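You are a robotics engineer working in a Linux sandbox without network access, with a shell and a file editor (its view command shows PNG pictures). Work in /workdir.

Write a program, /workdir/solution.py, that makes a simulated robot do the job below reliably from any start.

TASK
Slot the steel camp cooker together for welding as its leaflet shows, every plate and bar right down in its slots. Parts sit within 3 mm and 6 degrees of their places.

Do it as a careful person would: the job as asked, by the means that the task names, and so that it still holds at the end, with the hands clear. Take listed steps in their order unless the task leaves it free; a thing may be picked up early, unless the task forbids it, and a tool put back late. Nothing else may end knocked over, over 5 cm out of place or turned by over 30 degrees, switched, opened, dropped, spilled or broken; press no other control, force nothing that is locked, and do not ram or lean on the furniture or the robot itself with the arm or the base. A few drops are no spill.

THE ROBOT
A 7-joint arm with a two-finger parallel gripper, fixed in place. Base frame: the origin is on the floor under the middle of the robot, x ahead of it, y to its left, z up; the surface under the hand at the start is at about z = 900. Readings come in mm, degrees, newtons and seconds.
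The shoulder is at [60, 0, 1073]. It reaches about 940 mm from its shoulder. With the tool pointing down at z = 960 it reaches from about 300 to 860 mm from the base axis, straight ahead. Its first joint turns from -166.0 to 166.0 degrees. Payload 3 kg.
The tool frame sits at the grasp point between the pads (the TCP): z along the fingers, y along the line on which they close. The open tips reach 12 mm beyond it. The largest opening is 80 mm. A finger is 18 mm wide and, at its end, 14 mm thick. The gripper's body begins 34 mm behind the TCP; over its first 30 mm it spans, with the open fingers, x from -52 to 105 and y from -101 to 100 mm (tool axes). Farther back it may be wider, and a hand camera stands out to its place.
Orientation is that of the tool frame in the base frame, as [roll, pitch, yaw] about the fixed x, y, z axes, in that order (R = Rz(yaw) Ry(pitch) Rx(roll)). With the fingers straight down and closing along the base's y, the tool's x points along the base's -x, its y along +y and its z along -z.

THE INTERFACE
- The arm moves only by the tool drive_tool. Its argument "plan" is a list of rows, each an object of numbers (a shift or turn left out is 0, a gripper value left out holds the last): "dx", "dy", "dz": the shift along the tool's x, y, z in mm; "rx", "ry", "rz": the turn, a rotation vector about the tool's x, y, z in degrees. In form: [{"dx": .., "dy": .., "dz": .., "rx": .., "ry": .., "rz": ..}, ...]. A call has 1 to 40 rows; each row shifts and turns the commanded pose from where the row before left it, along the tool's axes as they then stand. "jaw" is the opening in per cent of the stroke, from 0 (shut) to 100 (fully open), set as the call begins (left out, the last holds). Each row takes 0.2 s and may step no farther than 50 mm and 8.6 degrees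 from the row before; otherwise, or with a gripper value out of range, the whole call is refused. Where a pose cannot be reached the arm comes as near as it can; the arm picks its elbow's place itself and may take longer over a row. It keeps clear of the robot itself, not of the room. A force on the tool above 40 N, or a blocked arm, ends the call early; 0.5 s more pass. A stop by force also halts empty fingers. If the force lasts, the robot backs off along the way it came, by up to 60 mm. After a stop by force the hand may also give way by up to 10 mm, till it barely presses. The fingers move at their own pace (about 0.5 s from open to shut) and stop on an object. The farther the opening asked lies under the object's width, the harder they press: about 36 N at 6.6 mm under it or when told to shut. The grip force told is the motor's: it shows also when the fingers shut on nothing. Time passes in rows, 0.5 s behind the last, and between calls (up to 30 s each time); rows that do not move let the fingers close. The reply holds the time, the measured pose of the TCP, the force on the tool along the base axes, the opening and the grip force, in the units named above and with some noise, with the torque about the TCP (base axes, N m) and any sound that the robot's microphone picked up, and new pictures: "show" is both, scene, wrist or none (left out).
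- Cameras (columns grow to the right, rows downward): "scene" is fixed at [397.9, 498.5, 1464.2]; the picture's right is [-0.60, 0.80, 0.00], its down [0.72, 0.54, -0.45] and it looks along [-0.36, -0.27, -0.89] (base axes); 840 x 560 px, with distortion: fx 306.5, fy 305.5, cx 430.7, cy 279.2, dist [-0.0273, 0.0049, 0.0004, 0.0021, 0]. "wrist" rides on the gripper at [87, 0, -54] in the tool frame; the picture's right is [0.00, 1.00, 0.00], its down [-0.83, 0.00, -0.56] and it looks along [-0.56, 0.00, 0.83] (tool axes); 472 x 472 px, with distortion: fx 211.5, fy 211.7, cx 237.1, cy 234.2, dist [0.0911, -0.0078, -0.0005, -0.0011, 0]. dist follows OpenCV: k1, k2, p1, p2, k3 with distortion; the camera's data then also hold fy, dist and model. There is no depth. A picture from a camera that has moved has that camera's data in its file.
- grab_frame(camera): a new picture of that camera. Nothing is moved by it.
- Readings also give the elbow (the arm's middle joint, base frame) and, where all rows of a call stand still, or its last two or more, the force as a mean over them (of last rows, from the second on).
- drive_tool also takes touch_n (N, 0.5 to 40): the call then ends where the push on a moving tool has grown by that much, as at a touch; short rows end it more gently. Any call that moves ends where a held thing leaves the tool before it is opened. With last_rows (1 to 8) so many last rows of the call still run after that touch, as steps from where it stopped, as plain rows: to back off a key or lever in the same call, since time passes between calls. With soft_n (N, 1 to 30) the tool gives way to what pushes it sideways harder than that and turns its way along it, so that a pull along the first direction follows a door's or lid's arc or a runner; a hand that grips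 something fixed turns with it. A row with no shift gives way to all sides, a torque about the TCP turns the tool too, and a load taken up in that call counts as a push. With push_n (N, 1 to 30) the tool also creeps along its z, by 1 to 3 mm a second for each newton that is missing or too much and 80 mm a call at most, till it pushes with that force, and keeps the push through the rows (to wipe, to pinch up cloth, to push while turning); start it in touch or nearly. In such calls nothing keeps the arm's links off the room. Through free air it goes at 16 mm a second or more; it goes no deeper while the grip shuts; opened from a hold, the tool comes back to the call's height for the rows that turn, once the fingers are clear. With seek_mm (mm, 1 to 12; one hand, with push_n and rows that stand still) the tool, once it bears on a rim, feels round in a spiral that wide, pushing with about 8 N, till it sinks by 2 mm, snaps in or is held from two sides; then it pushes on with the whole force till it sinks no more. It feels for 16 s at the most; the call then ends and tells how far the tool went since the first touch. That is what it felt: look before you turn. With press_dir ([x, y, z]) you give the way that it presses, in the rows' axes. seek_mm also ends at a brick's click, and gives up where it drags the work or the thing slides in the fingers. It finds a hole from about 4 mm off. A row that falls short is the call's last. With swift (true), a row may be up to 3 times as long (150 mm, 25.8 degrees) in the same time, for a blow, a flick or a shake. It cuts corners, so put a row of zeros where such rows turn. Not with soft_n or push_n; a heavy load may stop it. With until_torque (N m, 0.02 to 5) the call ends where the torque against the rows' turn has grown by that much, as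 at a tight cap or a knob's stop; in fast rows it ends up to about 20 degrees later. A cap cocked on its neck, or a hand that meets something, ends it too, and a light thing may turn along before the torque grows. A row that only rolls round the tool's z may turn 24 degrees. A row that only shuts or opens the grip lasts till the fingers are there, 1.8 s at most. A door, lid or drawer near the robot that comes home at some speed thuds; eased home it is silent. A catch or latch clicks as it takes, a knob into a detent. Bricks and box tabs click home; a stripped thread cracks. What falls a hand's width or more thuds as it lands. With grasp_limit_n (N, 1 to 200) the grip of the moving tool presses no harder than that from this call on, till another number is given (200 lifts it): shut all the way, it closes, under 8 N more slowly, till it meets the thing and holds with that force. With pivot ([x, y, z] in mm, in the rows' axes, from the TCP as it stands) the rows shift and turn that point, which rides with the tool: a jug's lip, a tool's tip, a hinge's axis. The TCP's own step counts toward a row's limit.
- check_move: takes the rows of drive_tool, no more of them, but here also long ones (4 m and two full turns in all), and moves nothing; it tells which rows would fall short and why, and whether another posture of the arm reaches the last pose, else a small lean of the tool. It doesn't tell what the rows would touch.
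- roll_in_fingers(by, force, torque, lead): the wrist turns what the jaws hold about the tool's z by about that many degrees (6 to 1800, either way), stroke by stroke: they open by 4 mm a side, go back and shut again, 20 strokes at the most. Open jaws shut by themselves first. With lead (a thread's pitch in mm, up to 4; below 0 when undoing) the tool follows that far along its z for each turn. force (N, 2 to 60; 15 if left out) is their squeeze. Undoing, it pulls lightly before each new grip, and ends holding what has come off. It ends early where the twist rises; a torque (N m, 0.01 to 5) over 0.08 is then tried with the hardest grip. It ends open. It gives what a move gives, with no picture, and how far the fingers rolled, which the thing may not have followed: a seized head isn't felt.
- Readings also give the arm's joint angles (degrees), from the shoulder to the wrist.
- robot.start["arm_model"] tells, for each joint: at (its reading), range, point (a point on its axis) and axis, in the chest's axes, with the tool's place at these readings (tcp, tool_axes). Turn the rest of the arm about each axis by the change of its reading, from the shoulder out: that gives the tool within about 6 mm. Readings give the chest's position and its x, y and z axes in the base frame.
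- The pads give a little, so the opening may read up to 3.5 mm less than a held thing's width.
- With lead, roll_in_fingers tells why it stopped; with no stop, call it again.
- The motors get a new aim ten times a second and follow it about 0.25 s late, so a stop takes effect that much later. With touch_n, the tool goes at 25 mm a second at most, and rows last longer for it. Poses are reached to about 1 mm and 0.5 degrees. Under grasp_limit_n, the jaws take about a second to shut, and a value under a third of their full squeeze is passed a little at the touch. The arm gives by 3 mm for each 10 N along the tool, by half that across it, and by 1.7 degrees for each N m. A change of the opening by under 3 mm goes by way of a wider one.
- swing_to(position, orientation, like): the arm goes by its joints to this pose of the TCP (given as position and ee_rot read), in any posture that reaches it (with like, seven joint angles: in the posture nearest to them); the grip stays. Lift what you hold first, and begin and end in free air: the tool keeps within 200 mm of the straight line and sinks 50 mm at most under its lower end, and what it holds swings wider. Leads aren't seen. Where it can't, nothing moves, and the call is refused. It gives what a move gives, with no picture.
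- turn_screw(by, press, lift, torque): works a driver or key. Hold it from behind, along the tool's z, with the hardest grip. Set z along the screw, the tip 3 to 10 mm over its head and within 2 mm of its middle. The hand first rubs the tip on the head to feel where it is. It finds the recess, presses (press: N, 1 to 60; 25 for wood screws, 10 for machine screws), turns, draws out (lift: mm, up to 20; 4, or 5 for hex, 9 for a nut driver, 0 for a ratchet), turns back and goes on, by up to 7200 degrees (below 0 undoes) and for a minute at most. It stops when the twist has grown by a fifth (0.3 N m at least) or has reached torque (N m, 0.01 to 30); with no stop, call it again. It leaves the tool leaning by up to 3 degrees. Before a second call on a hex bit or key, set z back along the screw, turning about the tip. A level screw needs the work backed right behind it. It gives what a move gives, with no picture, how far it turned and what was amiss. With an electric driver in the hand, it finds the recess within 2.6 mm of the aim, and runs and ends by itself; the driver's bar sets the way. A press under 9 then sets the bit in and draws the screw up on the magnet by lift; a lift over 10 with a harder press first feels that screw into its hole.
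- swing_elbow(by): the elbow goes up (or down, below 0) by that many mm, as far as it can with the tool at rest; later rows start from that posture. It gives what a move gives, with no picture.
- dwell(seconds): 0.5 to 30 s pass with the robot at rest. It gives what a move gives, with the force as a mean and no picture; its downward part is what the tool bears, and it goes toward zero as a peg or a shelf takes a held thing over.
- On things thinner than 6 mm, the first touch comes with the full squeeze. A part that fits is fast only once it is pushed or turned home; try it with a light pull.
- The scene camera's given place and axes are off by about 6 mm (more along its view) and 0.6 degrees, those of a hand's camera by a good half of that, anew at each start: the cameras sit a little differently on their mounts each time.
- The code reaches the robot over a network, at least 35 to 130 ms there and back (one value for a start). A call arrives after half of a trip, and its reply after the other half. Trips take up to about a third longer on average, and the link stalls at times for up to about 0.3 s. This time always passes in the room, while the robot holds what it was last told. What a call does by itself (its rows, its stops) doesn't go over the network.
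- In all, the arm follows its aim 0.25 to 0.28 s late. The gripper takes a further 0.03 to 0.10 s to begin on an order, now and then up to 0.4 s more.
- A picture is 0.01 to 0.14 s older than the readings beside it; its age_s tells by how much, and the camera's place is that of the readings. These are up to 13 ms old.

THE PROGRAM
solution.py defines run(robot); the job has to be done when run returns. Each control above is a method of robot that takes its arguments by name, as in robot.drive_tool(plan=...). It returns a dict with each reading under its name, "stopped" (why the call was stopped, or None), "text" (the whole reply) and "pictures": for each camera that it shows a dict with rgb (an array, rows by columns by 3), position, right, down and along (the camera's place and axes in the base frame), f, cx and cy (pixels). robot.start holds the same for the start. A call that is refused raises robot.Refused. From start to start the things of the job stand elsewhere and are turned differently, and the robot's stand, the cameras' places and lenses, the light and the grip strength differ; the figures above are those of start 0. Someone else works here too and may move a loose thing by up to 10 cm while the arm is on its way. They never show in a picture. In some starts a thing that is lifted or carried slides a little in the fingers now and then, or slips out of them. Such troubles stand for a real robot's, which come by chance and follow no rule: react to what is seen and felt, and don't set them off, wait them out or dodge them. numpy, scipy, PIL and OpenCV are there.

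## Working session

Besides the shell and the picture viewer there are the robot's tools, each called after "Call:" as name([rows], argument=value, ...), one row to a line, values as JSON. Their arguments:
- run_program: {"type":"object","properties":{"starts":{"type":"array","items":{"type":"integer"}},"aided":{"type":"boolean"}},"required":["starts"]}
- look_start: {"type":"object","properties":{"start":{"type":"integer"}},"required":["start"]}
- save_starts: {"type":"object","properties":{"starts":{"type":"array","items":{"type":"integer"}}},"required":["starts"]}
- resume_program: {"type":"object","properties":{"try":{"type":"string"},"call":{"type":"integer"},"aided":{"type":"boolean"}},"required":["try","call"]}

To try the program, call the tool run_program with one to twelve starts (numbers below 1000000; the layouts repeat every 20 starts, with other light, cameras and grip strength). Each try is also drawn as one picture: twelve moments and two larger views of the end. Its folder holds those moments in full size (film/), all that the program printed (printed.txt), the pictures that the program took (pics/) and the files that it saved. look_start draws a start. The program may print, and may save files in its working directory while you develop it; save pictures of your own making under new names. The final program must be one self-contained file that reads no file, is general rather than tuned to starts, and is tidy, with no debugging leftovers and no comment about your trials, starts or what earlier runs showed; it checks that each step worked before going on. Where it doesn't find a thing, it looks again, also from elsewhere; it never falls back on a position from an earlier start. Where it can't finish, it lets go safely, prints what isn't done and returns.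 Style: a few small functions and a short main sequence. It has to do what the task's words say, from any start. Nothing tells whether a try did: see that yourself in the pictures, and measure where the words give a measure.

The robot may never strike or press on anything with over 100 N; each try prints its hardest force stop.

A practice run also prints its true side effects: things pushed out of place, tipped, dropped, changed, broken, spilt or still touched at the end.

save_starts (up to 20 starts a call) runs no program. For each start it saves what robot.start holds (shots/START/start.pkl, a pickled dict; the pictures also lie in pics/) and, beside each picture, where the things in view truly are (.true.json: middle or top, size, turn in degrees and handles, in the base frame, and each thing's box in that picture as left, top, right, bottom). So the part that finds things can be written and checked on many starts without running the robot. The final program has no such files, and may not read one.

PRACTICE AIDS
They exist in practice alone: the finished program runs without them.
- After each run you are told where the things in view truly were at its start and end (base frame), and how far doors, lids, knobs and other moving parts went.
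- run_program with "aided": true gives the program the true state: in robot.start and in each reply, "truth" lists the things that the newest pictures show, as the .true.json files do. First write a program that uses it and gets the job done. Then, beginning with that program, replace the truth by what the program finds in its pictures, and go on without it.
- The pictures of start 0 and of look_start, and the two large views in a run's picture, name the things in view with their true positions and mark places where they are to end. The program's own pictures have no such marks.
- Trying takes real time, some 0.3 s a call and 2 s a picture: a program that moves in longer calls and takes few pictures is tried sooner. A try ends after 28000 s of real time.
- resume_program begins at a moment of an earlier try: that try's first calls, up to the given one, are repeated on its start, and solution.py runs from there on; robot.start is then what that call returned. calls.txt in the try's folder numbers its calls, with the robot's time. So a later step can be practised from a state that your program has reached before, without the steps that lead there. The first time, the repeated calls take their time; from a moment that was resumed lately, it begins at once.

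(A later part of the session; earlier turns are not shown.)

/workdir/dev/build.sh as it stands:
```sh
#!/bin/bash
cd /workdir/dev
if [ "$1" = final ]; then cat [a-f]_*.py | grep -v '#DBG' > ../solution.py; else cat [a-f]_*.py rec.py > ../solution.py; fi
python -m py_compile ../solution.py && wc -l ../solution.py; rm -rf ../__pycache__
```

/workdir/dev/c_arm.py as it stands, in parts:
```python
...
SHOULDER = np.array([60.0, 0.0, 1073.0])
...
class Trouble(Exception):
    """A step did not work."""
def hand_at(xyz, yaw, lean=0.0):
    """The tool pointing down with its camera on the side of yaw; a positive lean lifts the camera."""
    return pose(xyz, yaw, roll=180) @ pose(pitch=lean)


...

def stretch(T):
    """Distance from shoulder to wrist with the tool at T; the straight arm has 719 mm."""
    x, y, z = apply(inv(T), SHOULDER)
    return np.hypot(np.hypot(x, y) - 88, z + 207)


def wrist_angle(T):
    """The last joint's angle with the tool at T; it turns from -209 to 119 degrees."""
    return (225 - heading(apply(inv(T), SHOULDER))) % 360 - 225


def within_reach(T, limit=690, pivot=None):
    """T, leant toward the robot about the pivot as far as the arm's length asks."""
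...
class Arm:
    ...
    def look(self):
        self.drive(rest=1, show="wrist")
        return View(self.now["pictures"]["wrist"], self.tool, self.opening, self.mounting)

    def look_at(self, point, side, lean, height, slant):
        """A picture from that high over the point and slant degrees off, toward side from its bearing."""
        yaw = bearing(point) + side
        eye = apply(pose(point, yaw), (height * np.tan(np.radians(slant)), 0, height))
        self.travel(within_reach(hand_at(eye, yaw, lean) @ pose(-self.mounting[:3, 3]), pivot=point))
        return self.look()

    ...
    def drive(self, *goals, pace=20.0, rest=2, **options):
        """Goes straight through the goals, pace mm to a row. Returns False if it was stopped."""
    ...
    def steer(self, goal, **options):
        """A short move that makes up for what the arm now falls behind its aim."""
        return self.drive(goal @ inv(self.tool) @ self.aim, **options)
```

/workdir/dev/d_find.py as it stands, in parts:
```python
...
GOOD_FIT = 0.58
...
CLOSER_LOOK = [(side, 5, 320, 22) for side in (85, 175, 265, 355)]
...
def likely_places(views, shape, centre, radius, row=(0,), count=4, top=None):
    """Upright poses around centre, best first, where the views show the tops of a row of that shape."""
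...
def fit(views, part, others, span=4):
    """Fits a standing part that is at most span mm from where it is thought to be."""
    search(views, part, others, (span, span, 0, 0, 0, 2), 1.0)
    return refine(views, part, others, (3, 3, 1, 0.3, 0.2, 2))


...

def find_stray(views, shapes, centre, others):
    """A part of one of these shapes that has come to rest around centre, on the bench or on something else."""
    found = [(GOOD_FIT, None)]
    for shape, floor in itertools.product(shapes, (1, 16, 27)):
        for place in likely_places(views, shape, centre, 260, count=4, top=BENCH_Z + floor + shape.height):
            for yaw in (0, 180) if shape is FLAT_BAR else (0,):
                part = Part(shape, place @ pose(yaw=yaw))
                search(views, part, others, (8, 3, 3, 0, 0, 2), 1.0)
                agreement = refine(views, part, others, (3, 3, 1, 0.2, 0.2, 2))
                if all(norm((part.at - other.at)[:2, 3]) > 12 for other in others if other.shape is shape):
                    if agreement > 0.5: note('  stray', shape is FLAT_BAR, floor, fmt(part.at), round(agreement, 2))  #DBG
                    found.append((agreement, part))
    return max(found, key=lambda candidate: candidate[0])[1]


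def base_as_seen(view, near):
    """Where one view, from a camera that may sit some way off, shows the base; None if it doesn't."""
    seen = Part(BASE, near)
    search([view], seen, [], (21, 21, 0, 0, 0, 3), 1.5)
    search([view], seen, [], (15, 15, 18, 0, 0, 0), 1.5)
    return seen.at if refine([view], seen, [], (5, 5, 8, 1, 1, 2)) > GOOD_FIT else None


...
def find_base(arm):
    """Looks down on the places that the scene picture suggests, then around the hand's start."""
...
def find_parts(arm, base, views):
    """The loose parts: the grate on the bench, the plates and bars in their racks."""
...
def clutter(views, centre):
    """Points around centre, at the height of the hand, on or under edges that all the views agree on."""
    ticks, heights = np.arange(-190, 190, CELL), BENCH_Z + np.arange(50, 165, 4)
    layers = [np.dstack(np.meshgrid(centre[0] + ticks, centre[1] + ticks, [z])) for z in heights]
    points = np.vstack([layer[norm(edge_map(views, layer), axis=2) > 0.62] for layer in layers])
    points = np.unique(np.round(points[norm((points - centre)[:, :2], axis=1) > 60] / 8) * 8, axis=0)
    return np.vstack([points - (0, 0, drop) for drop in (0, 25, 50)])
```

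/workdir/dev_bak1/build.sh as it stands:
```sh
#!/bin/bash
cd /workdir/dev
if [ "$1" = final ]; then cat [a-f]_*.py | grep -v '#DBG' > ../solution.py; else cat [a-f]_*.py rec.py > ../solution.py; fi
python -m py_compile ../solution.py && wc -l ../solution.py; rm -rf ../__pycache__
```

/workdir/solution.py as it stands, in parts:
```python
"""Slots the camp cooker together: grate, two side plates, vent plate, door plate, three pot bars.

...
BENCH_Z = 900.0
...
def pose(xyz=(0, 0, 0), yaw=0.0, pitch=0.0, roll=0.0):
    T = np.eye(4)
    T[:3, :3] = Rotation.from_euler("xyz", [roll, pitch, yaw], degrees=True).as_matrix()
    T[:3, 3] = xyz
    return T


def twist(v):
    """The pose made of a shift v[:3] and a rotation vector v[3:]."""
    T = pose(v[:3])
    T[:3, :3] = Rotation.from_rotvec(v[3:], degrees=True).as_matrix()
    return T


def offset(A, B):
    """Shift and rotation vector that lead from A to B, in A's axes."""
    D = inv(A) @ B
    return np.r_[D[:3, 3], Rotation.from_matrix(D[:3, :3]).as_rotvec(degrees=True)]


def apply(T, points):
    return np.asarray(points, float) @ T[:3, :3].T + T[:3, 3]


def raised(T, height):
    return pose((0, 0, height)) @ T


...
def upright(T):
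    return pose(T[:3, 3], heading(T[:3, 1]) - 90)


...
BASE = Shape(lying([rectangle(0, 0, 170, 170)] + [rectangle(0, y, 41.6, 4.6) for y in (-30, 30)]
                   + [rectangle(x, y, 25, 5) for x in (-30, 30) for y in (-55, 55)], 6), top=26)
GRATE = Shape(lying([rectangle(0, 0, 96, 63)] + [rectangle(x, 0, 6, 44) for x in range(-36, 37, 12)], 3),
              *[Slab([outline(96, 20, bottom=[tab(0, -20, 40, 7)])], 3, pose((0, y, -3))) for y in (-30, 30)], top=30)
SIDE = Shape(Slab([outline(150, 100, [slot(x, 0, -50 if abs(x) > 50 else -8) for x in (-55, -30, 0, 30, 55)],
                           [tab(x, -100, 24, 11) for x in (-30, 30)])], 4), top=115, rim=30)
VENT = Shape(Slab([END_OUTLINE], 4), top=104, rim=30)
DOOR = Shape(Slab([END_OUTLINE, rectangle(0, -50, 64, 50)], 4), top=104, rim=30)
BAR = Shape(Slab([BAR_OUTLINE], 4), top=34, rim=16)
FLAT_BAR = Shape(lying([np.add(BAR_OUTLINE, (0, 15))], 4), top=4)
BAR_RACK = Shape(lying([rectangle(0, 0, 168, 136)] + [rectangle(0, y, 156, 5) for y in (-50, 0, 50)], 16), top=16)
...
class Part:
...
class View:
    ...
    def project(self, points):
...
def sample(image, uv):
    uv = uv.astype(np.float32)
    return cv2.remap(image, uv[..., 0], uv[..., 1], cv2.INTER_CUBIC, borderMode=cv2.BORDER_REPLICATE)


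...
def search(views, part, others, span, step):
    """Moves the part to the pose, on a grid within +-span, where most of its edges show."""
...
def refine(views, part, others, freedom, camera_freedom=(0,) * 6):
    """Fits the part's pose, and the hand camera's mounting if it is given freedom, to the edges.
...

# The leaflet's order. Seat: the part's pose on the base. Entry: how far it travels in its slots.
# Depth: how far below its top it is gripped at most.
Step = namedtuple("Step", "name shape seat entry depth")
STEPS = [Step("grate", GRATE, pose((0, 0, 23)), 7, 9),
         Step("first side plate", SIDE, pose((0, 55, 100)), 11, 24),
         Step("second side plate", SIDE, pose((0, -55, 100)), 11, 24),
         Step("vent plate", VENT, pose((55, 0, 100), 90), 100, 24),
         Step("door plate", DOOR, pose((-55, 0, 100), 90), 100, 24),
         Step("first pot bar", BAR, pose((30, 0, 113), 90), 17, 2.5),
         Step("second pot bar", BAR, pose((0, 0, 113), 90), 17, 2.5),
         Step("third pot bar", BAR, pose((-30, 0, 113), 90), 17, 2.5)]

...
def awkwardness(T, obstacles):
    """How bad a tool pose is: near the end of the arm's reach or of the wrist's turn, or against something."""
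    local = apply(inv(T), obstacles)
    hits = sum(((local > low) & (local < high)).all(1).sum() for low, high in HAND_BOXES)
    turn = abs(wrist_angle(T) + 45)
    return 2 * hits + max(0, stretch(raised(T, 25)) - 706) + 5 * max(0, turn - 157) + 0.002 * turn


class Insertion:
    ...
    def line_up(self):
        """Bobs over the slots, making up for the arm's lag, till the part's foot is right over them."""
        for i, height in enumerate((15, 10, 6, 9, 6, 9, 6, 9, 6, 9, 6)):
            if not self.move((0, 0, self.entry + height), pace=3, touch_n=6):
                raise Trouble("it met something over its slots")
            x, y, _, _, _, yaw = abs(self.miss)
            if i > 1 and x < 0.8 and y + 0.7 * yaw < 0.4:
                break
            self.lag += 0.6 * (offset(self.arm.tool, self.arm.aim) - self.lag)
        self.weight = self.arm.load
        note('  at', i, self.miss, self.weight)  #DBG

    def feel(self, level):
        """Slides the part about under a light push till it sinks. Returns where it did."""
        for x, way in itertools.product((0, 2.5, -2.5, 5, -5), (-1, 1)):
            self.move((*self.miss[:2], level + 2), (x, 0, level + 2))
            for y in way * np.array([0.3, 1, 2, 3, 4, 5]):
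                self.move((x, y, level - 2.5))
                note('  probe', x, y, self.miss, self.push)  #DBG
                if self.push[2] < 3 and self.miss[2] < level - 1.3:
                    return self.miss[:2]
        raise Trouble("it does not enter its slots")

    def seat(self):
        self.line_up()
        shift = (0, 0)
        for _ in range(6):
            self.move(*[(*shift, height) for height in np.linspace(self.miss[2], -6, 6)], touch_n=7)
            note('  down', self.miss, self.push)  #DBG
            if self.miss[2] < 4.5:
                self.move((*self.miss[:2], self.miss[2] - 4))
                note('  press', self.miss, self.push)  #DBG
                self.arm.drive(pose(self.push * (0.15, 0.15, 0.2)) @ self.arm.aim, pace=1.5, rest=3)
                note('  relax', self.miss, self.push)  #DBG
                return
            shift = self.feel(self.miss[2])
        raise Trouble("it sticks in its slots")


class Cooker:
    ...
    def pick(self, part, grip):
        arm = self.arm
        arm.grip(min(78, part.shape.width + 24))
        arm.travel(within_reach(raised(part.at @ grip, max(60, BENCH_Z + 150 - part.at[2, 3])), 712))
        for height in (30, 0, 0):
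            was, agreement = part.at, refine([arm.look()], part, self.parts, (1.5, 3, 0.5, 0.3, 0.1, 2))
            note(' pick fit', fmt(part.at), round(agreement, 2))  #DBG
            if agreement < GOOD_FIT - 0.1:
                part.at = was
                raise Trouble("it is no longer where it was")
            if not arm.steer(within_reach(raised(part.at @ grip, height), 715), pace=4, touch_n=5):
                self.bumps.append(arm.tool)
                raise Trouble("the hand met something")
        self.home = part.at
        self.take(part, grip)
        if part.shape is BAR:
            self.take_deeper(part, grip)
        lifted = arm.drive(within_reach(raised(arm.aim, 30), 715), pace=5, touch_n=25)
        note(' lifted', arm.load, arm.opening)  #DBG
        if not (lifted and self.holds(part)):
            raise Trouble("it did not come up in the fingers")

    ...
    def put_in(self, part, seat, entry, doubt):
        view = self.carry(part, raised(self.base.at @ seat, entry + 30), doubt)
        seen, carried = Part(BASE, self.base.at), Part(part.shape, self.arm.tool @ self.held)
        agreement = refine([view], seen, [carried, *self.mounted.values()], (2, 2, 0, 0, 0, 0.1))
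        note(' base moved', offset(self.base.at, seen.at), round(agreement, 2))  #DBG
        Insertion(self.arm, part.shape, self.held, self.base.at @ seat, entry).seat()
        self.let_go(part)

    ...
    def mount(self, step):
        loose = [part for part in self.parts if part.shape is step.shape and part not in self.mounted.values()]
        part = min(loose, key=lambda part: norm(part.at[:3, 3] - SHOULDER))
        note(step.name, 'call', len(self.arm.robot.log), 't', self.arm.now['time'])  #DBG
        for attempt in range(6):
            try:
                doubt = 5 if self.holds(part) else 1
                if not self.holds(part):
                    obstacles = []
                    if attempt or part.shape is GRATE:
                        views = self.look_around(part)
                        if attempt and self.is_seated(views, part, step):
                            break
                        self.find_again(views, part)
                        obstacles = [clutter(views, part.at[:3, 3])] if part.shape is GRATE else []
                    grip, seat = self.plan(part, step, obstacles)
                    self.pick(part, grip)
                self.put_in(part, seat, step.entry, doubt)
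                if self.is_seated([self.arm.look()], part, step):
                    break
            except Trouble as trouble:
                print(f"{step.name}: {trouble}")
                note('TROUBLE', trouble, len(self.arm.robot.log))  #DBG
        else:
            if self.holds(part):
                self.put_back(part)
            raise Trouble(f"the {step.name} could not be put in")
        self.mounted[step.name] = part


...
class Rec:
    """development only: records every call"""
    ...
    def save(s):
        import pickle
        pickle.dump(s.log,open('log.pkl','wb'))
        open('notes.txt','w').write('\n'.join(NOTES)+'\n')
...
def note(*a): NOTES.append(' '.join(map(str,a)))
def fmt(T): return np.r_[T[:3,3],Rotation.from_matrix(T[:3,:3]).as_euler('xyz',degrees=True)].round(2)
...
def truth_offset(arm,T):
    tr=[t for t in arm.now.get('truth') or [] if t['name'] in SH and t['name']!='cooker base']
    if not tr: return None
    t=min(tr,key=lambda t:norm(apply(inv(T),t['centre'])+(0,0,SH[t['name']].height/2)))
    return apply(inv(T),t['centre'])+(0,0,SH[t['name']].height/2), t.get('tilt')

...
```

```bash
cd /workdir/dev && python - <<'E'
s=open('d_find.py').read()
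a=s.index("def find_stray"); b=s.index("def base_as_seen")
s=s[:a]+'''def resting_places(views, shape, centre, rack):
    """Poses in which a part may have come to rest: level on the bench or on something, or leaning on the rack."""
    for floor in (1, 16, 27):
        yield from likely_places(views, shape, centre, 260, top=BENCH_Z + floor + shape.height)
    if shape is FLAT_BAR:
        for side, slope in itertools.product((0, 180), (34, 45, 60, 75)):
            down = rack.shape.height / np.sin(np.radians(slope)) - shape.width / 2
            yield rack.at @ pose(yaw=side) @ pose((0, rack.shape.width / 2, 0), roll=-slope) @ pose((0, down, 4))


def greyness(views, part):
    """Blue over red along the part's top: about 1 for steel and 0.7 for wood."""
    half, inset = part.shape.length / 2 - 4, max(0, part.shape.width / 2 - 4)
    points = apply(part.at, [[(x, y, 0) for x in np.linspace(-half, half, 20)] for y in (-inset, inset)])
    colours = np.vstack([sample(view.rgb, view.project(points)) for view in views])
    return np.median(colours[..., 2] / (abs(colours[..., 0]) + 1))


def find_stray(views, shapes, centre, others, rack):
    """A part of one of these shapes that was moved or has fallen near centre; None if there is none."""
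    found = [(1.1, None)]
    for shape in shapes:
        for place, yaw in itertools.product(resting_places(views, shape, centre, rack), (0, 180)):
            part = Part(shape, place @ pose(yaw=yaw))
            search(views, part, others, (30, 1.5, 0, 0, 0, 0), 1.5)
            search(views, part, others, (2, 3, 3, 0, 0, 2), 1.0)
            agreement = refine(views, part, others, (3, 3, 1, 0.3, 0.3, 2))
            if all(norm((part.at - other.at)[:2, 3]) > 12 for other in others if other.shape is shape):
                found.append((agreement + 0.5 * min(greyness(views, part), 0.95), part))
                if found[-1][0] > 1.0: note('  stray', shape is FLAT_BAR, fmt(part.at), round(agreement, 2), round(found[-1][0], 2))  #DBG
    return max(found, key=lambda candidate: candidate[0])[1]


'''+s[b:]
open('d_find.py','w').write(s)
s=open('c_arm.py').read()
s+='''
    def touch(self, goal):
        """Goes slowly toward goal till it touches something. Returns False if it does not."""
        return not self.steer(goal, pace=1, touch_n=3)

    def rise(self, height):
        return self.drive(within_reach(raised(self.aim, height), 715), pace=6, touch_n=25)
'''
open('c_arm.py','w').write(s)
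E
cat > e_job.py <<'E'


# ---------------------------------------------------------------- handling a part

# Palm, wrist and camera with a margin, as corners of boxes in the tool frame.
HAND_BOXES = [((-36, -110, -105), (36, 110, -33)), ((-60, -55, -200), (60, 55, -55)), ((30, -32, -105), (126, 32, -38))]
GRIP_DEPTH = {GRATE: 9, SIDE: 24, VENT: 24, DOOR: 24, BAR: -0.5, FLAT_BAR: -9}


def awkwardness(T, obstacles):
    """How bad a tool pose is: near the end of the arm's reach or of the wrist's turn, or against something."""
    local = apply(inv(T), obstacles)
    hits = sum(((local > low) & (local < high)).all(1).sum() for low, high in HAND_BOXES)
    turn = abs(wrist_angle(T) + 45)
    return 2 * hits + max(0, stretch(raised(T, 25)) - 706) + 5 * max(0, turn - 157) + 0.002 * turn


def best_grip(part, places, obstacles, bumps):
    """The grip (the tool in the part's frame) and the one of the places that suit the arm best.

    Bumps are tool poses at which the hand has met something.
    """
    choices = []
    shifts = (0, -12, 12, -24, 24) if part.shape in (GRATE, FLAT_BAR) else (0,)
    leans = (0,) if part.shape is FLAT_BAR else (0, 7, -7, 14, -14, 20, -20)
    for shift, yaw, lean, place in itertools.product(shifts, (0, 180), leans, places):
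        depth = min(GRIP_DEPTH[part.shape] - 0.12 * abs(lean), 24 - 0.4 * abs(lean))
        grip = hand_at((shift, 0, -depth), yaw, lean)
        palms = np.array([apply(T, (20, 0, -80))[:2] for T in [part.at @ grip, *bumps]])
        cost = awkwardness(part.at @ grip, obstacles) + awkwardness(place @ grip, obstacles)
        cost += 2 * np.maximum(0, 40 - norm(palms[1:] - palms[0], axis=1)).sum()
        choices.append((cost + 0.3 * abs(shift) + 0.2 * abs(lean) - 0.05 * lean, grip, place))
    note(' plan', min(c[0] for c in choices), fmt(min(choices, key=lambda choice: choice[0])[1]))  #DBG
    return min(choices, key=lambda choice: choice[0])[1:]


class Hand:
    """Takes, carries and sets down parts. Held is the pose of the part in the fingers, in the tool frame."""

    def __init__(self, arm):
        self.arm, self.part, self.held, self.bumps = arm, None, None, []

    @property
    def carried(self):
        return self.arm.tool @ self.held

    def holds(self):
        """Whether the part is still in the fingers. If it has gone, it is taken to be where it was last."""
        if self.part and abs(self.arm.opening - self.part.shape.width) > 2.5:
            self.part.at, self.part = self.carried, None
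        return self.part is not None

    def check(self):
        if not self.holds():
            raise Trouble("it is not in the fingers")

    def approach(self, part, grip, parts):
        """Comes down to the grip with open fingers, looking at the part on the way."""
        self.arm.grip(part.shape.width + 15)
        self.arm.travel(within_reach(raised(part.at @ grip, max(60, BENCH_Z + 150 - part.at[2, 3])), 712))
        for height in (30, 0, 0):
            seen = Part(part.shape, part.at)
            agreement = refine([self.arm.look()], seen, [p for p in parts if p is not part], (1.5, 3, 0.5, 0.3, 0.1, 2))
            note(' pick fit', fmt(seen.at), round(agreement, 2))  #DBG
            if agreement < GOOD_FIT - 0.1:
                raise Trouble("it is no longer where it was")
            part.at = seen.at
            if not self.arm.steer(within_reach(raised(part.at @ grip, height), 715), pace=3.5, touch_n=5):
                self.bumps.append(self.arm.tool)
                raise Trouble("the hand met something")

    def close_on(self, part, grip):
        self.arm.grip(0)
        note(' closed', offset(part.at @ grip, self.arm.tool), self.arm.load, self.arm.opening)  #DBG
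        self.part, self.held = part, inv(grip)
        self.held = self.held @ twist(offset(self.carried, part.at) * (1, 0, 1, 0, 1, 0))
        self.check()

    def carry(self, over, doubt=1):
        """Takes the part to a pose over its place and sees from two sides whether it has slid in the fingers."""
        arm, shape, views = self.arm, self.part.shape, []
        arm.rise(30)
        for aside in (14, 0):
            self.check()
            goal = within_reach(over @ pose((aside, 0, aside)) @ inv(self.held), 712)
            arm.drive(goal, pace=4, touch_n=6) if views else arm.travel(goal, shape.height)
            views.append(arm.look())
        self.check()
        views[0].carrier, views[0].hand = views[1].carrier, views[1].hand
        guesses = [Part(shape, self.carried @ pose((0, 0, -slid))) for slid in np.arange(0, 38, 2.5)]
        agreement = [refine(views, guess, [], (0.5 * doubt, 0.2, 2, 0.05, 0.2 * doubt, 0.05)) for guess in guesses]
        agreement[0] += 0.05
        note(' in hand', offset(self.carried, guesses[np.argmax(agreement)].at), round(max(agreement), 2), 'true', truth_offset(arm, self.carried), arm.opening, len(arm.robot.log))  #DBG
        self.held = self.held @ twist(offset(self.carried, guesses[np.argmax(agreement)].at) * (1, 0, 1, 0, 1, 0))
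        return views[1]

    def set_down(self, place):
        """Lifts the part just over a place nearby, lowers it till it stands there and lets go."""
        top = max(self.carried[2, 3], place[2, 3]) + 5
        for at in (self.carried, place):
            self.arm.steer(within_reach(raised(at, top - at[2, 3]) @ inv(self.held), 715), pace=4, touch_n=15)
            self.check()
        self.arm.touch(raised(self.arm.tool, place[2, 3] - top - 6))
        self.check()
        self.let_go()

    def let_go(self):
        part, self.part = self.part, None
        part.at = self.carried
        note(' let go', fmt(part.at), self.arm.load)  #DBG
        self.arm.grip(part.shape.width + 5)


class Insertion:
    """Lowers the part in the hand into the slots at its place; entry is how far it travels in them."""

    def __init__(self, hand, place, entry):
        self.hand, self.arm, self.place, self.entry = hand, hand.arm, place, entry
        self.foot = pose((0, 0, -hand.part.shape.height))
        self.lag, self.weight = offset(self.arm.tool, self.arm.aim), self.arm.load

    @property
    def miss(self):
        return offset(self.place @ self.foot, self.hand.carried @ self.foot)

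    @property
    def push(self):
        return (self.arm.load - self.weight)[:3]

    def move(self, *shifts, pace=1.5, touch_n=18):
        mouth = apply(self.place @ self.foot, (0, 0, self.entry))
        goals = [within_reach(self.place @ pose(shift) @ inv(self.hand.held), 713, mouth) for shift in shifts]
        free = self.arm.drive(*[goal @ twist(self.lag) for goal in goals], pace=pace, rest=3, touch_n=touch_n)
        self.hand.check()
        return free

    def line_up(self):
        """Bobs over the slots, making up for the arm's lag, till the part's foot is right over them."""
        for i, height in enumerate((15, 10, 6, 9, 6, 9, 6, 9, 6, 9, 6)):
            if not self.move((0, 0, self.entry + height), pace=3, touch_n=6):
                raise Trouble("it met something over its slots")
            x, y, _, _, _, yaw = abs(self.miss)
            if i > 1 and x < 0.8 and y + 0.7 * yaw < 0.4:
                break
            self.lag += 0.6 * (offset(self.arm.tool, self.arm.aim) - self.lag)
        self.weight = self.arm.load
        note('  at', i, self.miss, self.weight)  #DBG

    def feel(self, level):
        """Slides the part about under a light push till it sinks. Returns where it did."""
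        for x, way in itertools.product((0, 2.5, -2.5, 4.5, -4.5), (-1, 1)):
            self.move((*self.miss[:2], level + 2), (x, 0, level + 2))
            for y in way * np.array([0.3, 1, 2, 3, 4, 5]):
                if norm(self.push[:2]) > 6:
                    break
                self.move((x, y, level - 2.5))
                note('  probe', x, y, self.miss, self.push)  #DBG
                if self.push[2] < 3 and self.miss[2] < level - 1.3:
                    return self.miss[:2]
        raise Trouble("it does not enter its slots")

    def seat(self):
        self.line_up()
        shift = (0, 0)
        for _ in range(6):
            self.move(*[(*shift, height) for height in np.linspace(self.miss[2], -6, 6)], touch_n=7)
            note('  down', self.miss, self.push)  #DBG
            if self.miss[2] < 4:
                self.move((*self.miss[:2], self.miss[2] - 4))
                note('  press', self.miss, self.push)  #DBG
                self.arm.drive(pose(self.push * (0.15, 0.15, 0.2)) @ self.arm.aim, pace=1.5, rest=3)
                return
            shift = self.feel(self.miss[2])
        raise Trouble("it sticks in its slots")


# ---------------------------------------------------------------- a bar that has fallen over

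def fingertips_on(arm, spot, drop):
    """Sets the shut fingers down on what lies at most drop under the tool pose spot."""
    arm.grip(0)
    arm.travel(raised(spot, BENCH_Z + 150 - spot[2, 3]))
    if not (arm.steer(spot, pace=3.5, touch_n=5) and arm.touch(raised(spot, -drop))):
        raise Trouble("the fingertips did not get to it")


def drag_clear(arm, bar, grip, obstacles):
    """If the bar leans or lies too near to something, pulls it away under the fingertips. Returns whether it did."""
    level = upright(bar.at)
    x, y, z = apply(inv(level), obstacles).T
    near = y[(abs(x - grip[0, 3]) < 16) & (abs(y) < 42) & (z > -1)]
    if len(near) == 0:
        return False
    away = -np.sign(near.sum())
    fingertips_on(arm, level @ pose((0, away * max(0, 17 - abs(near).min()), 22)) @ grip, 35)
    pressed = raised(arm.aim, -2.5)
    pulled = pose(35 * away * level[:3, 1] - (0, 0, 25 * abs(bar.at[2, 1]))) @ pressed
    arm.drive(pressed, pulled, pace=2, touch_n=20)
    note(' dragged', arm.load)  #DBG
    return True


def tip_up(arm, wall, grip):
    """Rolls a bar that lies before the wall (at y > 0 in its frame) up onto its edge, against the wall."""
    fingertips_on(arm, wall @ pose((0, 85, 12)) @ grip, 16)
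    arm.drive(raised(arm.aim, 0.8))
    if not arm.touch(pose(-47 * wall[:3, 1]) @ arm.tool) or offset(wall, arm.tool)[1] > 50:
        raise Trouble("it could not be pushed up to the rack")
    note(' pushed', offset(wall, arm.tool))  #DBG
    arc = [(0, 28.5 * np.cos(a) + 2 * np.sin(a) - 30, 27.5 * np.sin(a)) for a in np.radians(np.arange(0, 91, 10))]
    arm.drive(*[pose(wall[:3, :3] @ shift) @ arm.aim for shift in arc], pace=1.5, touch_n=25)


# ---------------------------------------------------------------- the job

# The leaflet's order. Seat: the part's pose on the base. Entry: how far it travels in its slots.
Step = namedtuple("Step", "name shape seat entry")
STEPS = [Step("grate", GRATE, pose((0, 0, 23)), 7),
         Step("first side plate", SIDE, pose((0, 55, 100)), 11),
         Step("second side plate", SIDE, pose((0, -55, 100)), 11),
         Step("vent plate", VENT, pose((55, 0, 100), 90), 100),
         Step("door plate", DOOR, pose((-55, 0, 100), 90), 100),
         Step("first pot bar", BAR, pose((30, 0, 113), 90), 17),
         Step("second pot bar", BAR, pose((0, 0, 113), 90), 17),
         Step("third pot bar", BAR, pose((-30, 0, 113), 90), 17)]


class Cooker:
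    def __init__(self, arm):
        self.arm, self.hand = arm, Hand(arm)
        self.base, views = find_base(arm)
        self.base.at = facing_robot(self.base.at, (-1, 0, 0))
        self.loose, self.mounted = find_parts(arm, self.base, views), []
        middle_bar = [part for part in self.loose if part.shape is BAR][1]
        self.rack = Part(BAR_RACK, facing_robot(raised(upright(middle_bar.at), BAR.rim - BAR.top), (0, 1, 0)))

    def others(self, part):
        return [other for other in [self.base, self.rack, *self.loose, *self.mounted] if other is not part]

    def obstacles(self, part):
        return np.vstack([apply(other.at, other.shape.points) for other in self.others(part)])

    def look_around(self, part):
        if not self.hand.holds():
            self.arm.rise(30)
            self.arm.grip(60)
        return [self.arm.look_at(np.r_[part.at[:2, 3], BASE.top], *how) for how in CLOSER_LOOK]

    def find_again(self, views, part):
        seen, others = Part(part.shape, upright(part.at)), self.others(part)
        search(views, seen, others, (2, 2, 20, 0, 0, 0), 1.0)
        if part.shape in (BAR, FLAT_BAR):
            seen = find_stray(views, (BAR, FLAT_BAR), part.at[:3, 3], others, self.rack)
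        elif fit(views, seen, others) < GOOD_FIT:
            seen = find_stray(views, (part.shape,), part.at[:3, 3], others, self.rack)
        if seen is None:
            raise Trouble("it is not to be seen where it can be picked up")
        part.shape, part.at = seen.shape, seen.at
        note(' found', part.shape is FLAT_BAR, fmt(part.at))  #DBG

    def stand_up(self, bar):
        """Lays a fallen bar before the rack, with its slots toward it, and tips it up."""
        wall = self.rack.at @ pose((0, BAR_RACK.width / 2, -BAR_RACK.height))
        place = wall @ pose((0, 40, FLAT_BAR.height), 180)
        grip, _ = best_grip(bar, [place], self.obstacles(bar), self.hand.bumps)
        if drag_clear(self.arm, bar, grip, self.obstacles(bar)):
            raise Trouble("it had to be pulled clear")
        self.hand.approach(bar, raised(grip, 8), self.others(bar))
        self.arm.touch(raised(upright(bar.at) @ grip, -6))
        self.arm.rise(1.2)
        self.hand.close_on(bar, grip)
        self.arm.rise(30)
        self.arm.travel(raised(place @ grip, 30))
        self.hand.set_down(place)
        self.arm.rise(30)
        tip_up(self.arm, wall, pose(yaw=180) @ pose((-grip[0, 3], 0, 0)) @ grip)
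        self.arm.rise(30)
        bar.shape, bar.at = BAR, wall @ pose((0, BAR.width / 2, BAR.height))

    def take_deeper(self, bar, grip):
        """Too little of a bar stands over its rack for a safe grip: stands it on the rack and takes it lower down."""
        x, y, z = offset(self.rack.at, bar.at)[:3]
        if z < 25 and abs(x) < 100 and abs(y) < 95:
            aside = np.clip(y - 12 * np.sign(y - 10), -60, 60) - y
            self.hand.set_down(pose(self.rack.at[:3, :3] @ (0, aside, BAR.height - z)) @ bar.at)
        else:
            self.hand.let_go()
        self.arm.steer(bar.at @ raised(grip, -15.5), pace=2, touch_n=4)
        self.hand.close_on(bar, raised(grip, -15.5))

    def pick(self, part, step, views):
        """Takes the part. Returns its seat on the base, the way round that suits the grip."""
        obstacles = self.obstacles(part)
        if part.shape is GRATE:
            obstacles = np.vstack([obstacles, clutter(views, part.at[:3, 3])])
        places = [self.base.at @ step.seat @ pose(yaw=yaw) for yaw in (0, 180)]
        grip, place = best_grip(part, places, obstacles, self.hand.bumps)
        self.hand.approach(part, grip, self.others(part))
        self.hand.close_on(part, grip)
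        if part.shape is BAR:
            self.take_deeper(part, grip)
        return inv(self.base.at) @ place

    def follow_base(self):
        """Looks whether the base has been moved, and takes what is built on it along."""
        views, was = self.look_around(self.base), self.base.at
        seen = Part(BASE, was)
        if fit(views, seen, self.mounted) < GOOD_FIT:
            seen.at = next(likely_places(views, BASE, was[:3, 3], 260))
            seen.at = min((seen.at @ pose(yaw=yaw) for yaw in range(0, 360, 90)), key=lambda T: abs(offset(was, T)[5]))
            fit(views, seen, [Part(part.shape, seen.at @ inv(was) @ part.at) for part in self.mounted])
        move = offset(was, seen.at) * (1, 1, 0, 0, 0, 1)
        note(' follow base', move)  #DBG
        for part in [self.base, *self.mounted] if norm(move) > 1 else []:
            part.at = was @ twist(move) @ inv(was) @ part.at

    def put_in(self, seat, entry, doubt):
        view = self.hand.carry(raised(self.base.at @ seat, entry + 36), doubt)
        seen, carried = Part(BASE, self.base.at), Part(self.hand.part.shape, self.hand.carried)
        agreement = refine([view], seen, [carried, *self.mounted], (2, 2, 0, 0, 0, 1))
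        note(' base moved', offset(self.base.at, seen.at), round(agreement, 2))  #DBG
        if doubt == 1 and (agreement < 0.45 or norm(offset(self.base.at, seen.at)) > 2):
            raise Trouble("the base seems to have moved")
        Insertion(self.hand, self.base.at @ seat, entry).seat()
        self.hand.let_go()
        self.arm.rise(50)

    def put_back(self, part):
        self.hand.carry(raised(part.at, part.shape.sunk + 36))
        Insertion(self.hand, part.at, part.shape.sunk).seat()
        self.hand.let_go()

    def is_seated(self, views, part, step):
        seen = Part(step.shape, self.base.at @ step.seat)
        agreement = refine(views, seen, self.others(part), (2, 2, 2, 2, 2, 2))
        error = offset(self.base.at @ step.seat, seen.at)
        note(' placed', error, round(agreement, 2))  #DBG
        return agreement > GOOD_FIT and norm(error[:3]) < 2.5 and norm(error[3:]) < 4

    def attempt(self, part, step, again):
        """One go at a step, from whatever state the last one left. Returns whether the part is seated."""
        if self.hand.holds():
            self.hand.carry(raised(self.base.at @ self.seat, step.entry + 36))
            self.follow_base()
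            self.put_in(self.seat, step.entry, doubt=5)
        else:
            views = self.look_around(part) if again or part.shape is GRATE else []
            if again and self.is_seated(views, part, step):
                return True
            if views:
                self.find_again(views, part)
            if part.shape is FLAT_BAR:
                if any(other.shape is BAR for other in self.loose):
                    raise Trouble("it has fallen over and is left till the standing bars are out of the way")
                self.stand_up(part)
            self.seat = self.pick(part, step, views)
            self.put_in(self.seat, step.entry, doubt=1)
        return self.is_seated([self.arm.look()], part, step)

    def mount(self, step):
        part, self.hand.bumps = None, []
        note(step.name, 'call', len(self.arm.robot.log), 't', self.arm.now['time'])  #DBG
        for _ in range(8):
            again = part is not None and part.shape is step.shape
            if not again:
                part = min(self.loose, key=lambda p: (p.shape is not step.shape, norm(p.at[:3, 3] - SHOULDER)))
            try:
                if self.attempt(part, step, again or part.shape is FLAT_BAR):
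                    part.at = self.base.at @ step.seat
                    self.loose.remove(part)
                    return self.mounted.append(part)
            except Trouble as trouble:
                print(f"{step.name}: {trouble}")
                note('TROUBLE', trouble, len(self.arm.robot.log))  #DBG
        if self.hand.holds():
            self.put_back(part)
        raise Trouble(f"the {step.name} could not be put in")


def run(robot):
    robot = Rec(robot)  #DBG
    try:
        arm = Arm(robot)
        cooker = Cooker(arm)
        for step in STEPS:
            cooker.mount(step)
        views = cooker.look_around(cooker.base)
        note('final')  #DBG
        print([bool(cooker.is_seated(views, part, step)) for part, step in zip(cooker.mounted, STEPS)])
    except Trouble as trouble:
        print(trouble)
    finally:  #DBG
        robot.save()  #DBG
E
python - <<'E'
s=open('/workdir/dev/c_arm.py').read()
s=s.replace('''def stretch(T):''','''def facing_robot(T, side):
    """T, turned half round if its given side does not point toward the robot."""
    return T if apply(inv(T), SHOULDER) @ side > 0 else T @ pose(yaw=180)


def stretch(T):''')
open('/workdir/dev/c_arm.py','w').write(s)
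E
cat > x_drop.py <<'E'

# harness: opens the fingers during the carry, to practise the recovery
_travel, _mount = Arm.travel, Cooker.mount
DROPS = [0]; RNG = [None]
def travel(self, goal, load=0.0):
    if RNG[0] is None: RNG[0] = np.random.default_rng(int(abs(self.mounting[0, 3]) * 1000) + SEED)
    if load == BAR.height and self.opening < 10 and DROPS[0] > 0:
        DROPS[0] -= 1
        h = RNG[0].uniform(0, HMAX)
        top = raised(self.aim, 1110 - self.aim[2, 3])
        if h < 150: self.drive(within_reach(raised(self.aim, h), 705))
        else:
            f = (h - 150) / 100
            self.drive(within_reach(top, 705), within_reach(top @ twist(f * offset(top, raised(goal, 1110 - goal[2, 3]))), 705))
        self.grip(7); self.grip(0); note('DROP', round(h)); print('DROP', round(h))
        raise Trouble('dropped')
    return _travel(self, goal, load)
def mount(self, step):
    DROPS[0] = NDROP
    return _mount(self, step)
_fa = Cooker.find_again
def find_again(self, views, part):
    tr = {tuple(t['centre']): t for r in self.arm.robot.log[-16:] for t in r[2].get('truth') or [] if t['name'] == 'pot bar' and r[2]['pictures']}
    note(' TRUE', len(self.arm.robot.log), [(t['centre'], apply(inv(self.rack.at), t['centre']).round(), t.get('tilt')) for t in tr.values() if t['centre'][2] not in (919, 1024)])
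    return _fa(self, views, part)
Arm.travel, Cooker.mount, Cooker.find_again = travel, mount, find_again
E
./build.sh; (cat x_drop.py; echo "SEED,HMAX,NDROP=0,150,2") >> ../solution.py
```

```text
1032 ../solution.py
```

Call:
run_program(starts=[0,13], aided=true)

```text
start 0: the program ran to its end; ended at 1190 s after 579 calls; force stops 0; side effects: none; picture: runs/014_start0/film.png
truly, at the start (base frame, mm): cooker base middle [438.0, 383.0, 913.0], turned 128.0 degrees; fire grate middle [424.0, 135.0, 915.0], turned -143.0 degrees; side plate middle [196.0, 408.0, 960.0], turned -45.0 degrees; side plate middle [238.0, 450.0, 960.0], turned -45.0 degrees; door plate middle [281.0, 493.0, 954.0], turned -45.0 degrees; vent plate middle [323.0, 535.0, 954.0], turned -45.0 degrees; pot bar middle [532.0, 192.0, 919.0], turned -45.0 degrees; pot bar middle [567.0, 228.0, 919.0], turned -45.0 degrees; pot bar middle [603.0, 263.0, 919.0], turned -45.0 degrees
truly, at the end (base frame, mm): cooker base middle [438.0, 383.0, 913.0], turned 128.0 degrees; fire grate middle [438.0, 383.0, 934.0], turned 128.0 degrees; side plate middle [404.0, 426.0, 971.0], turned -142.0 degrees; side plate middle [472.0, 340.0, 971.0], turned -142.0 degrees; door plate middle [394.0, 349.0, 976.0], turned 128.0 degrees; vent plate middle [480.0, 417.0, 976.0], turned -52.0 degrees; pot bar middle [461.0, 402.0, 1024.0], turned -52.0 degrees; pot bar middle [437.0, 383.0, 1024.0], turned -52.0 degrees; pot bar middle [414.0, 365.0, 1024.0], turned -51.0 degrees; ear defenders middle [721.0, 438.0, 941.0], turned 45.0 degrees
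DROP 97
first pot bar: dropped
DROP 1
first pot bar: dropped
DROP 23
second pot bar: dropped
DROP 145
second pot bar: dropped
DROP 57
third pot bar: dropped
DROP 19
third pot bar: dropped
[True, True, True, True, True, True, True, True]

start 13: the program ran to its end; ended at 1462 s after 657 calls; force stops 3, the hardest at 40 N; side effects: none; picture: runs/014_start13/film.png
truly, at the start (base frame, mm): cooker base middle [534.0, -98.0, 913.0], turned -83.0 degrees; fire grate middle [740.0, -58.0, 915.0], turned -111.0 degrees; side plate middle [477.0, 100.0, 960.0], turned -90.0 degrees; side plate middle [537.0, 100.0, 960.0], turned -90.0 degrees; door plate middle [597.0, 100.0, 954.0], turned -90.0 degrees; vent plate middle [657.0, 100.0, 954.0], turned -90.0 degrees; pot bar middle [562.0, -290.0, 919.0], turned -90.0 degrees; pot bar middle [612.0, -290.0, 919.0], turned -90.0 degrees; pot bar middle [662.0, -290.0, 919.0], turned -90.0 degrees; left workbench drawer middle [545.0, -221.0, 778.0], slid to 0.0 (shut 0.0, open 415.0)
truly, at the end (base frame, mm): cooker base middle [534.0, -98.0, 913.0], turned -83.0 degrees; fire grate middle [534.0, -98.0, 934.0], turned -83.0 degrees; side plate middle [528.0, -43.0, 971.0], turned -174.0 degrees; side plate middle [540.0, -152.0, 971.0], turned -174.0 degrees; door plate middle [479.0, -103.0, 976.0], turned 97.0 degrees; vent plate middle [589.0, -92.0, 976.0], turned -83.0 degrees; pot bar middle [563.0, -94.0, 1024.0], turned -83.0 degrees; pot bar middle [670.0, -290.0, 918.0], turned -88.0 degrees; pot bar middle [534.0, -98.0, 1024.0], turned -83.0 degrees; left workbench drawer middle [545.0, -221.0, 778.0], slid to 0.0 (shut 0.0, open 415.0); new grinding disc middle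 [582.0, -495.0, 1011.0], turned -90.0 degrees; knurled lock nut middle [582.0, -495.0, 1021.0], turned -90.0 degrees; ear defenders middle [870.0, -250.0, 941.0], turned 0.0 degrees; burnt brush block middle [457.0, -495.0, 914.0], turned -90.0 degrees; clogged dust filter middle [457.0, -555.0, 914.0], turned -90.0 degrees; cooker leaflet middle [944.0, -95.0, 1220.0], turned -90.0 degrees
truly, parts that move: left workbench drawer slides from 0 (shut) to 415 (open) mm: 0 at the start, 0 to 0 on the way, 0 at the end
DROP 145
first pot bar: dropped
DROP 95
first pot bar: dropped
DROP 109
second pot bar: dropped
second pot bar: it has fallen over and is left till the standing bars are out of the way
DROP 14
second pot bar: dropped
second pot bar: it is no longer where it was
third pot bar: it had to be pulled clear
third pot bar: it had to be pulled clear
third pot bar: it had to be pulled clear
third pot bar: it had to be pulled clear
third pot bar: it had to be pulled clear
third pot bar: it had to be pulled clear
third pot bar: it had to be pulled clear
third pot bar: it had to be pulled clear
the third pot bar could not be put in
```

```bash
cd /workdir/dev && for s in 0 13; do grep "DROP\|TRUE\|found\|TROUBLE\|dragged\|pushed\|passed\|call" ../runs/014_start$s/notes.txt | sed 's/array//g' | cut -c1-170 | tail -n +7| head -60; done
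```

```text
door plate call 212 t 414.9
first pot bar call 244 t 492.6
DROP 97
TROUBLE dropped 265
 TRUE 283 [([539.0, 203.0, 931.0], ([ 3., 37., 16.]), 0)]
 found False [538.89 203.08 944.37  -0.06  -0.01 134.86]
DROP 1
TROUBLE dropped 301
 TRUE 319 [([539.0, 201.0, 931.0], ([ 1., 39., 16.]), 0)]
 found False [538.63 200.93 944.26  -0.04  -0.02 134.92]
second pot bar call 349 t 713.3
DROP 23
TROUBLE dropped 370
 TRUE 388 [([559.0, 220.0, 931.0], ([ 1., 11., 16.]), 0)]
 found False [558.36 220.11 944.41   0.03   0.07 -44.74]
DROP 145
TROUBLE dropped 406
 TRUE 424 [([560.0, 221.0, 931.0], ([ 1., 10., 16.]), 0)]
 found False [559.86 220.46 944.32   0.03   0.06 -44.6 ]
third pot bar call 457 t 937.5
DROP 57
TROUBLE dropped 478
 TRUE 496 [([595.0, 255.0, 931.0], ([  0., -39.,  16.]), 0)]
 found False [594.73 254.66 943.54  -0.02  -0.01 135.05]
DROP 19
TROUBLE dropped 514
 TRUE 532 [([593.0, 255.0, 931.0], ([  1., -38.,  16.]), 0)]
 found False [592.41 254.99 943.84   0.01   0.04 -45.08]
door plate call 182 t 345.8
first pot bar call 210 t 414.2
DROP 145
TROUBLE dropped 231
 TRUE 249 [([573.0, -290.0, 931.0], ([-1., 39., 14.]), 0)]
 found False [ 573.28 -289.83  944.06    0.02    0.03  -89.71]
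DROP 95
TROUBLE dropped 267
 TRUE 285 [([573.0, -290.0, 931.0], ([-1., 39., 14.]), 0)]
 found False [ 572.59 -289.96  944.32    0.03    0.05  -88.64]
second pot bar call 322 t 648.6
DROP 109
TROUBLE dropped 343
 TRUE 361 [([601.0, -290.0, 931.0], ([-1., 11., 14.]), 0)]
 found True [ 597.46 -301.85  905.      0.     -0.     89.92]
TROUBLE it has fallen over and is left till the standing bars are out of the way 361
DROP 14
TROUBLE dropped 382
 TRUE 400 [([601.0, -290.0, 931.0], ([-1., 11., 14.]), 0), ([649.0, -290.0, 931.0], ([ -2., -37.,  14.]), 0)]
 found False [ 601.87 -290.27  936.39    0.      0.     89.72]
TROUBLE it is no longer where it was 409
 TRUE 427 [([601.0, -290.0, 931.0], ([-1., 11., 14.]), 0), ([649.0, -290.0, 931.0], ([ -2., -37.,  14.]), 0)]
 found False [ 649.19 -290.31  945.12   -0.02   -0.05   89.77]
third pot bar call 458 t 936.8
 TRUE 476 [([601.0, -290.0, 931.0], ([-1., 11., 14.]), 0)]
 found True [ 580.54 -301.03  916.71    0.     -0.03   89.91]
 dragged [-5.86  0.26  6.1  -0.07  0.04 -0.02]
TROUBLE it had to be pulled clear 483
 TRUE 501 [([644.0, -290.0, 918.0], ([ -2., -32.,   1.]), 90)]
 found True [ 594.85 -301.12  916.62    0.      0.04  -90.05]
  STOP stopped in row 7: the force on the tool passed its limit at 40 [ 603.5 -301.3  928.2  180.     0.   -89.9] [-0.3   0.5   0.8   0.02 -0.03  0.02]
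 dragged [-0.3   0.5   0.8   0.02 -0.03  0.02]
TROUBLE it had to be pulled clear 508
 TRUE 526 [([644.0, -290.0, 918.0], ([ -2., -32.,   1.]), 90)]
 found True [ 649.37 -300.55  904.04    0.     -0.    -90.74]
 dragged [ 0.1   0.14  0.31  0.    0.02 -0.02]
TROUBLE it had to be pulled clear 533
 TRUE 551 [([649.0, -291.0, 918.0], ([ -3., -37.,   1.]), 90)]
 found True [ 594.81 -300.62  905.     -0.     -0.    -89.87]
  STOP stopped in row 5: the force on the tool passed its limit at 40 [ 599.6 -300.4  928.3  180.     0.   -90. ] [ 0.3  -0.1   0.1   0.01  0.    0.01]
 dragged [ 0.3  -0.1   0.1   0.01  0.    0.01]
TROUBLE it had to be pulled clear 558
 TRUE 576 [([649.0, -291.0, 918.0], ([ -3., -37.,   1.]), 90)]
 found True [ 596.58 -300.75  904.99    0.      0.     90.22]
 dragged [-0.9   1.4   4.4   0.03  0.07  0.04]
TROUBLE it had to be pulled clear 583
 TRUE 601 [([649.0, -291.0, 918.0], ([ -3., -37.,   1.]), 90)]
 found True [ 598.19 -300.38  904.98   -0.      0.    -89.9 ]
  STOP stopped in row 8: the force on the tool passed its limit at 40 [ 611.2 -300.8  928.3  180.     0.1  -90.1] [ 0.7   0.2   1.1   0.    0.   -0.01]
 dragged [ 0.7   0.2   1.1   0.    0.   -0.01]
TROUBLE it had to be pulled clear 608
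 TRUE 626 [([649.0, -291.0, 918.0], ([ -3., -37.,   1.]), 90)]
 found True [ 599.82 -301.46  916.59   -0.     -0.04   90.65]
 dragged [-7.21  0.1   8.19  0.05  0.02  0.07]
TROUBLE it had to be pulled clear 633
 TRUE 651 [([670.0, -290.0, 918.0], ([ -2., -58.,   1.]), 90)]
 found True [ 595.87 -300.86  907.05    0.      0.01   90.2 ]
 dragged [-0.6  -1.1   3.6   0.04  0.05  0.01]
TROUBLE it had to be pulled clear 658
```

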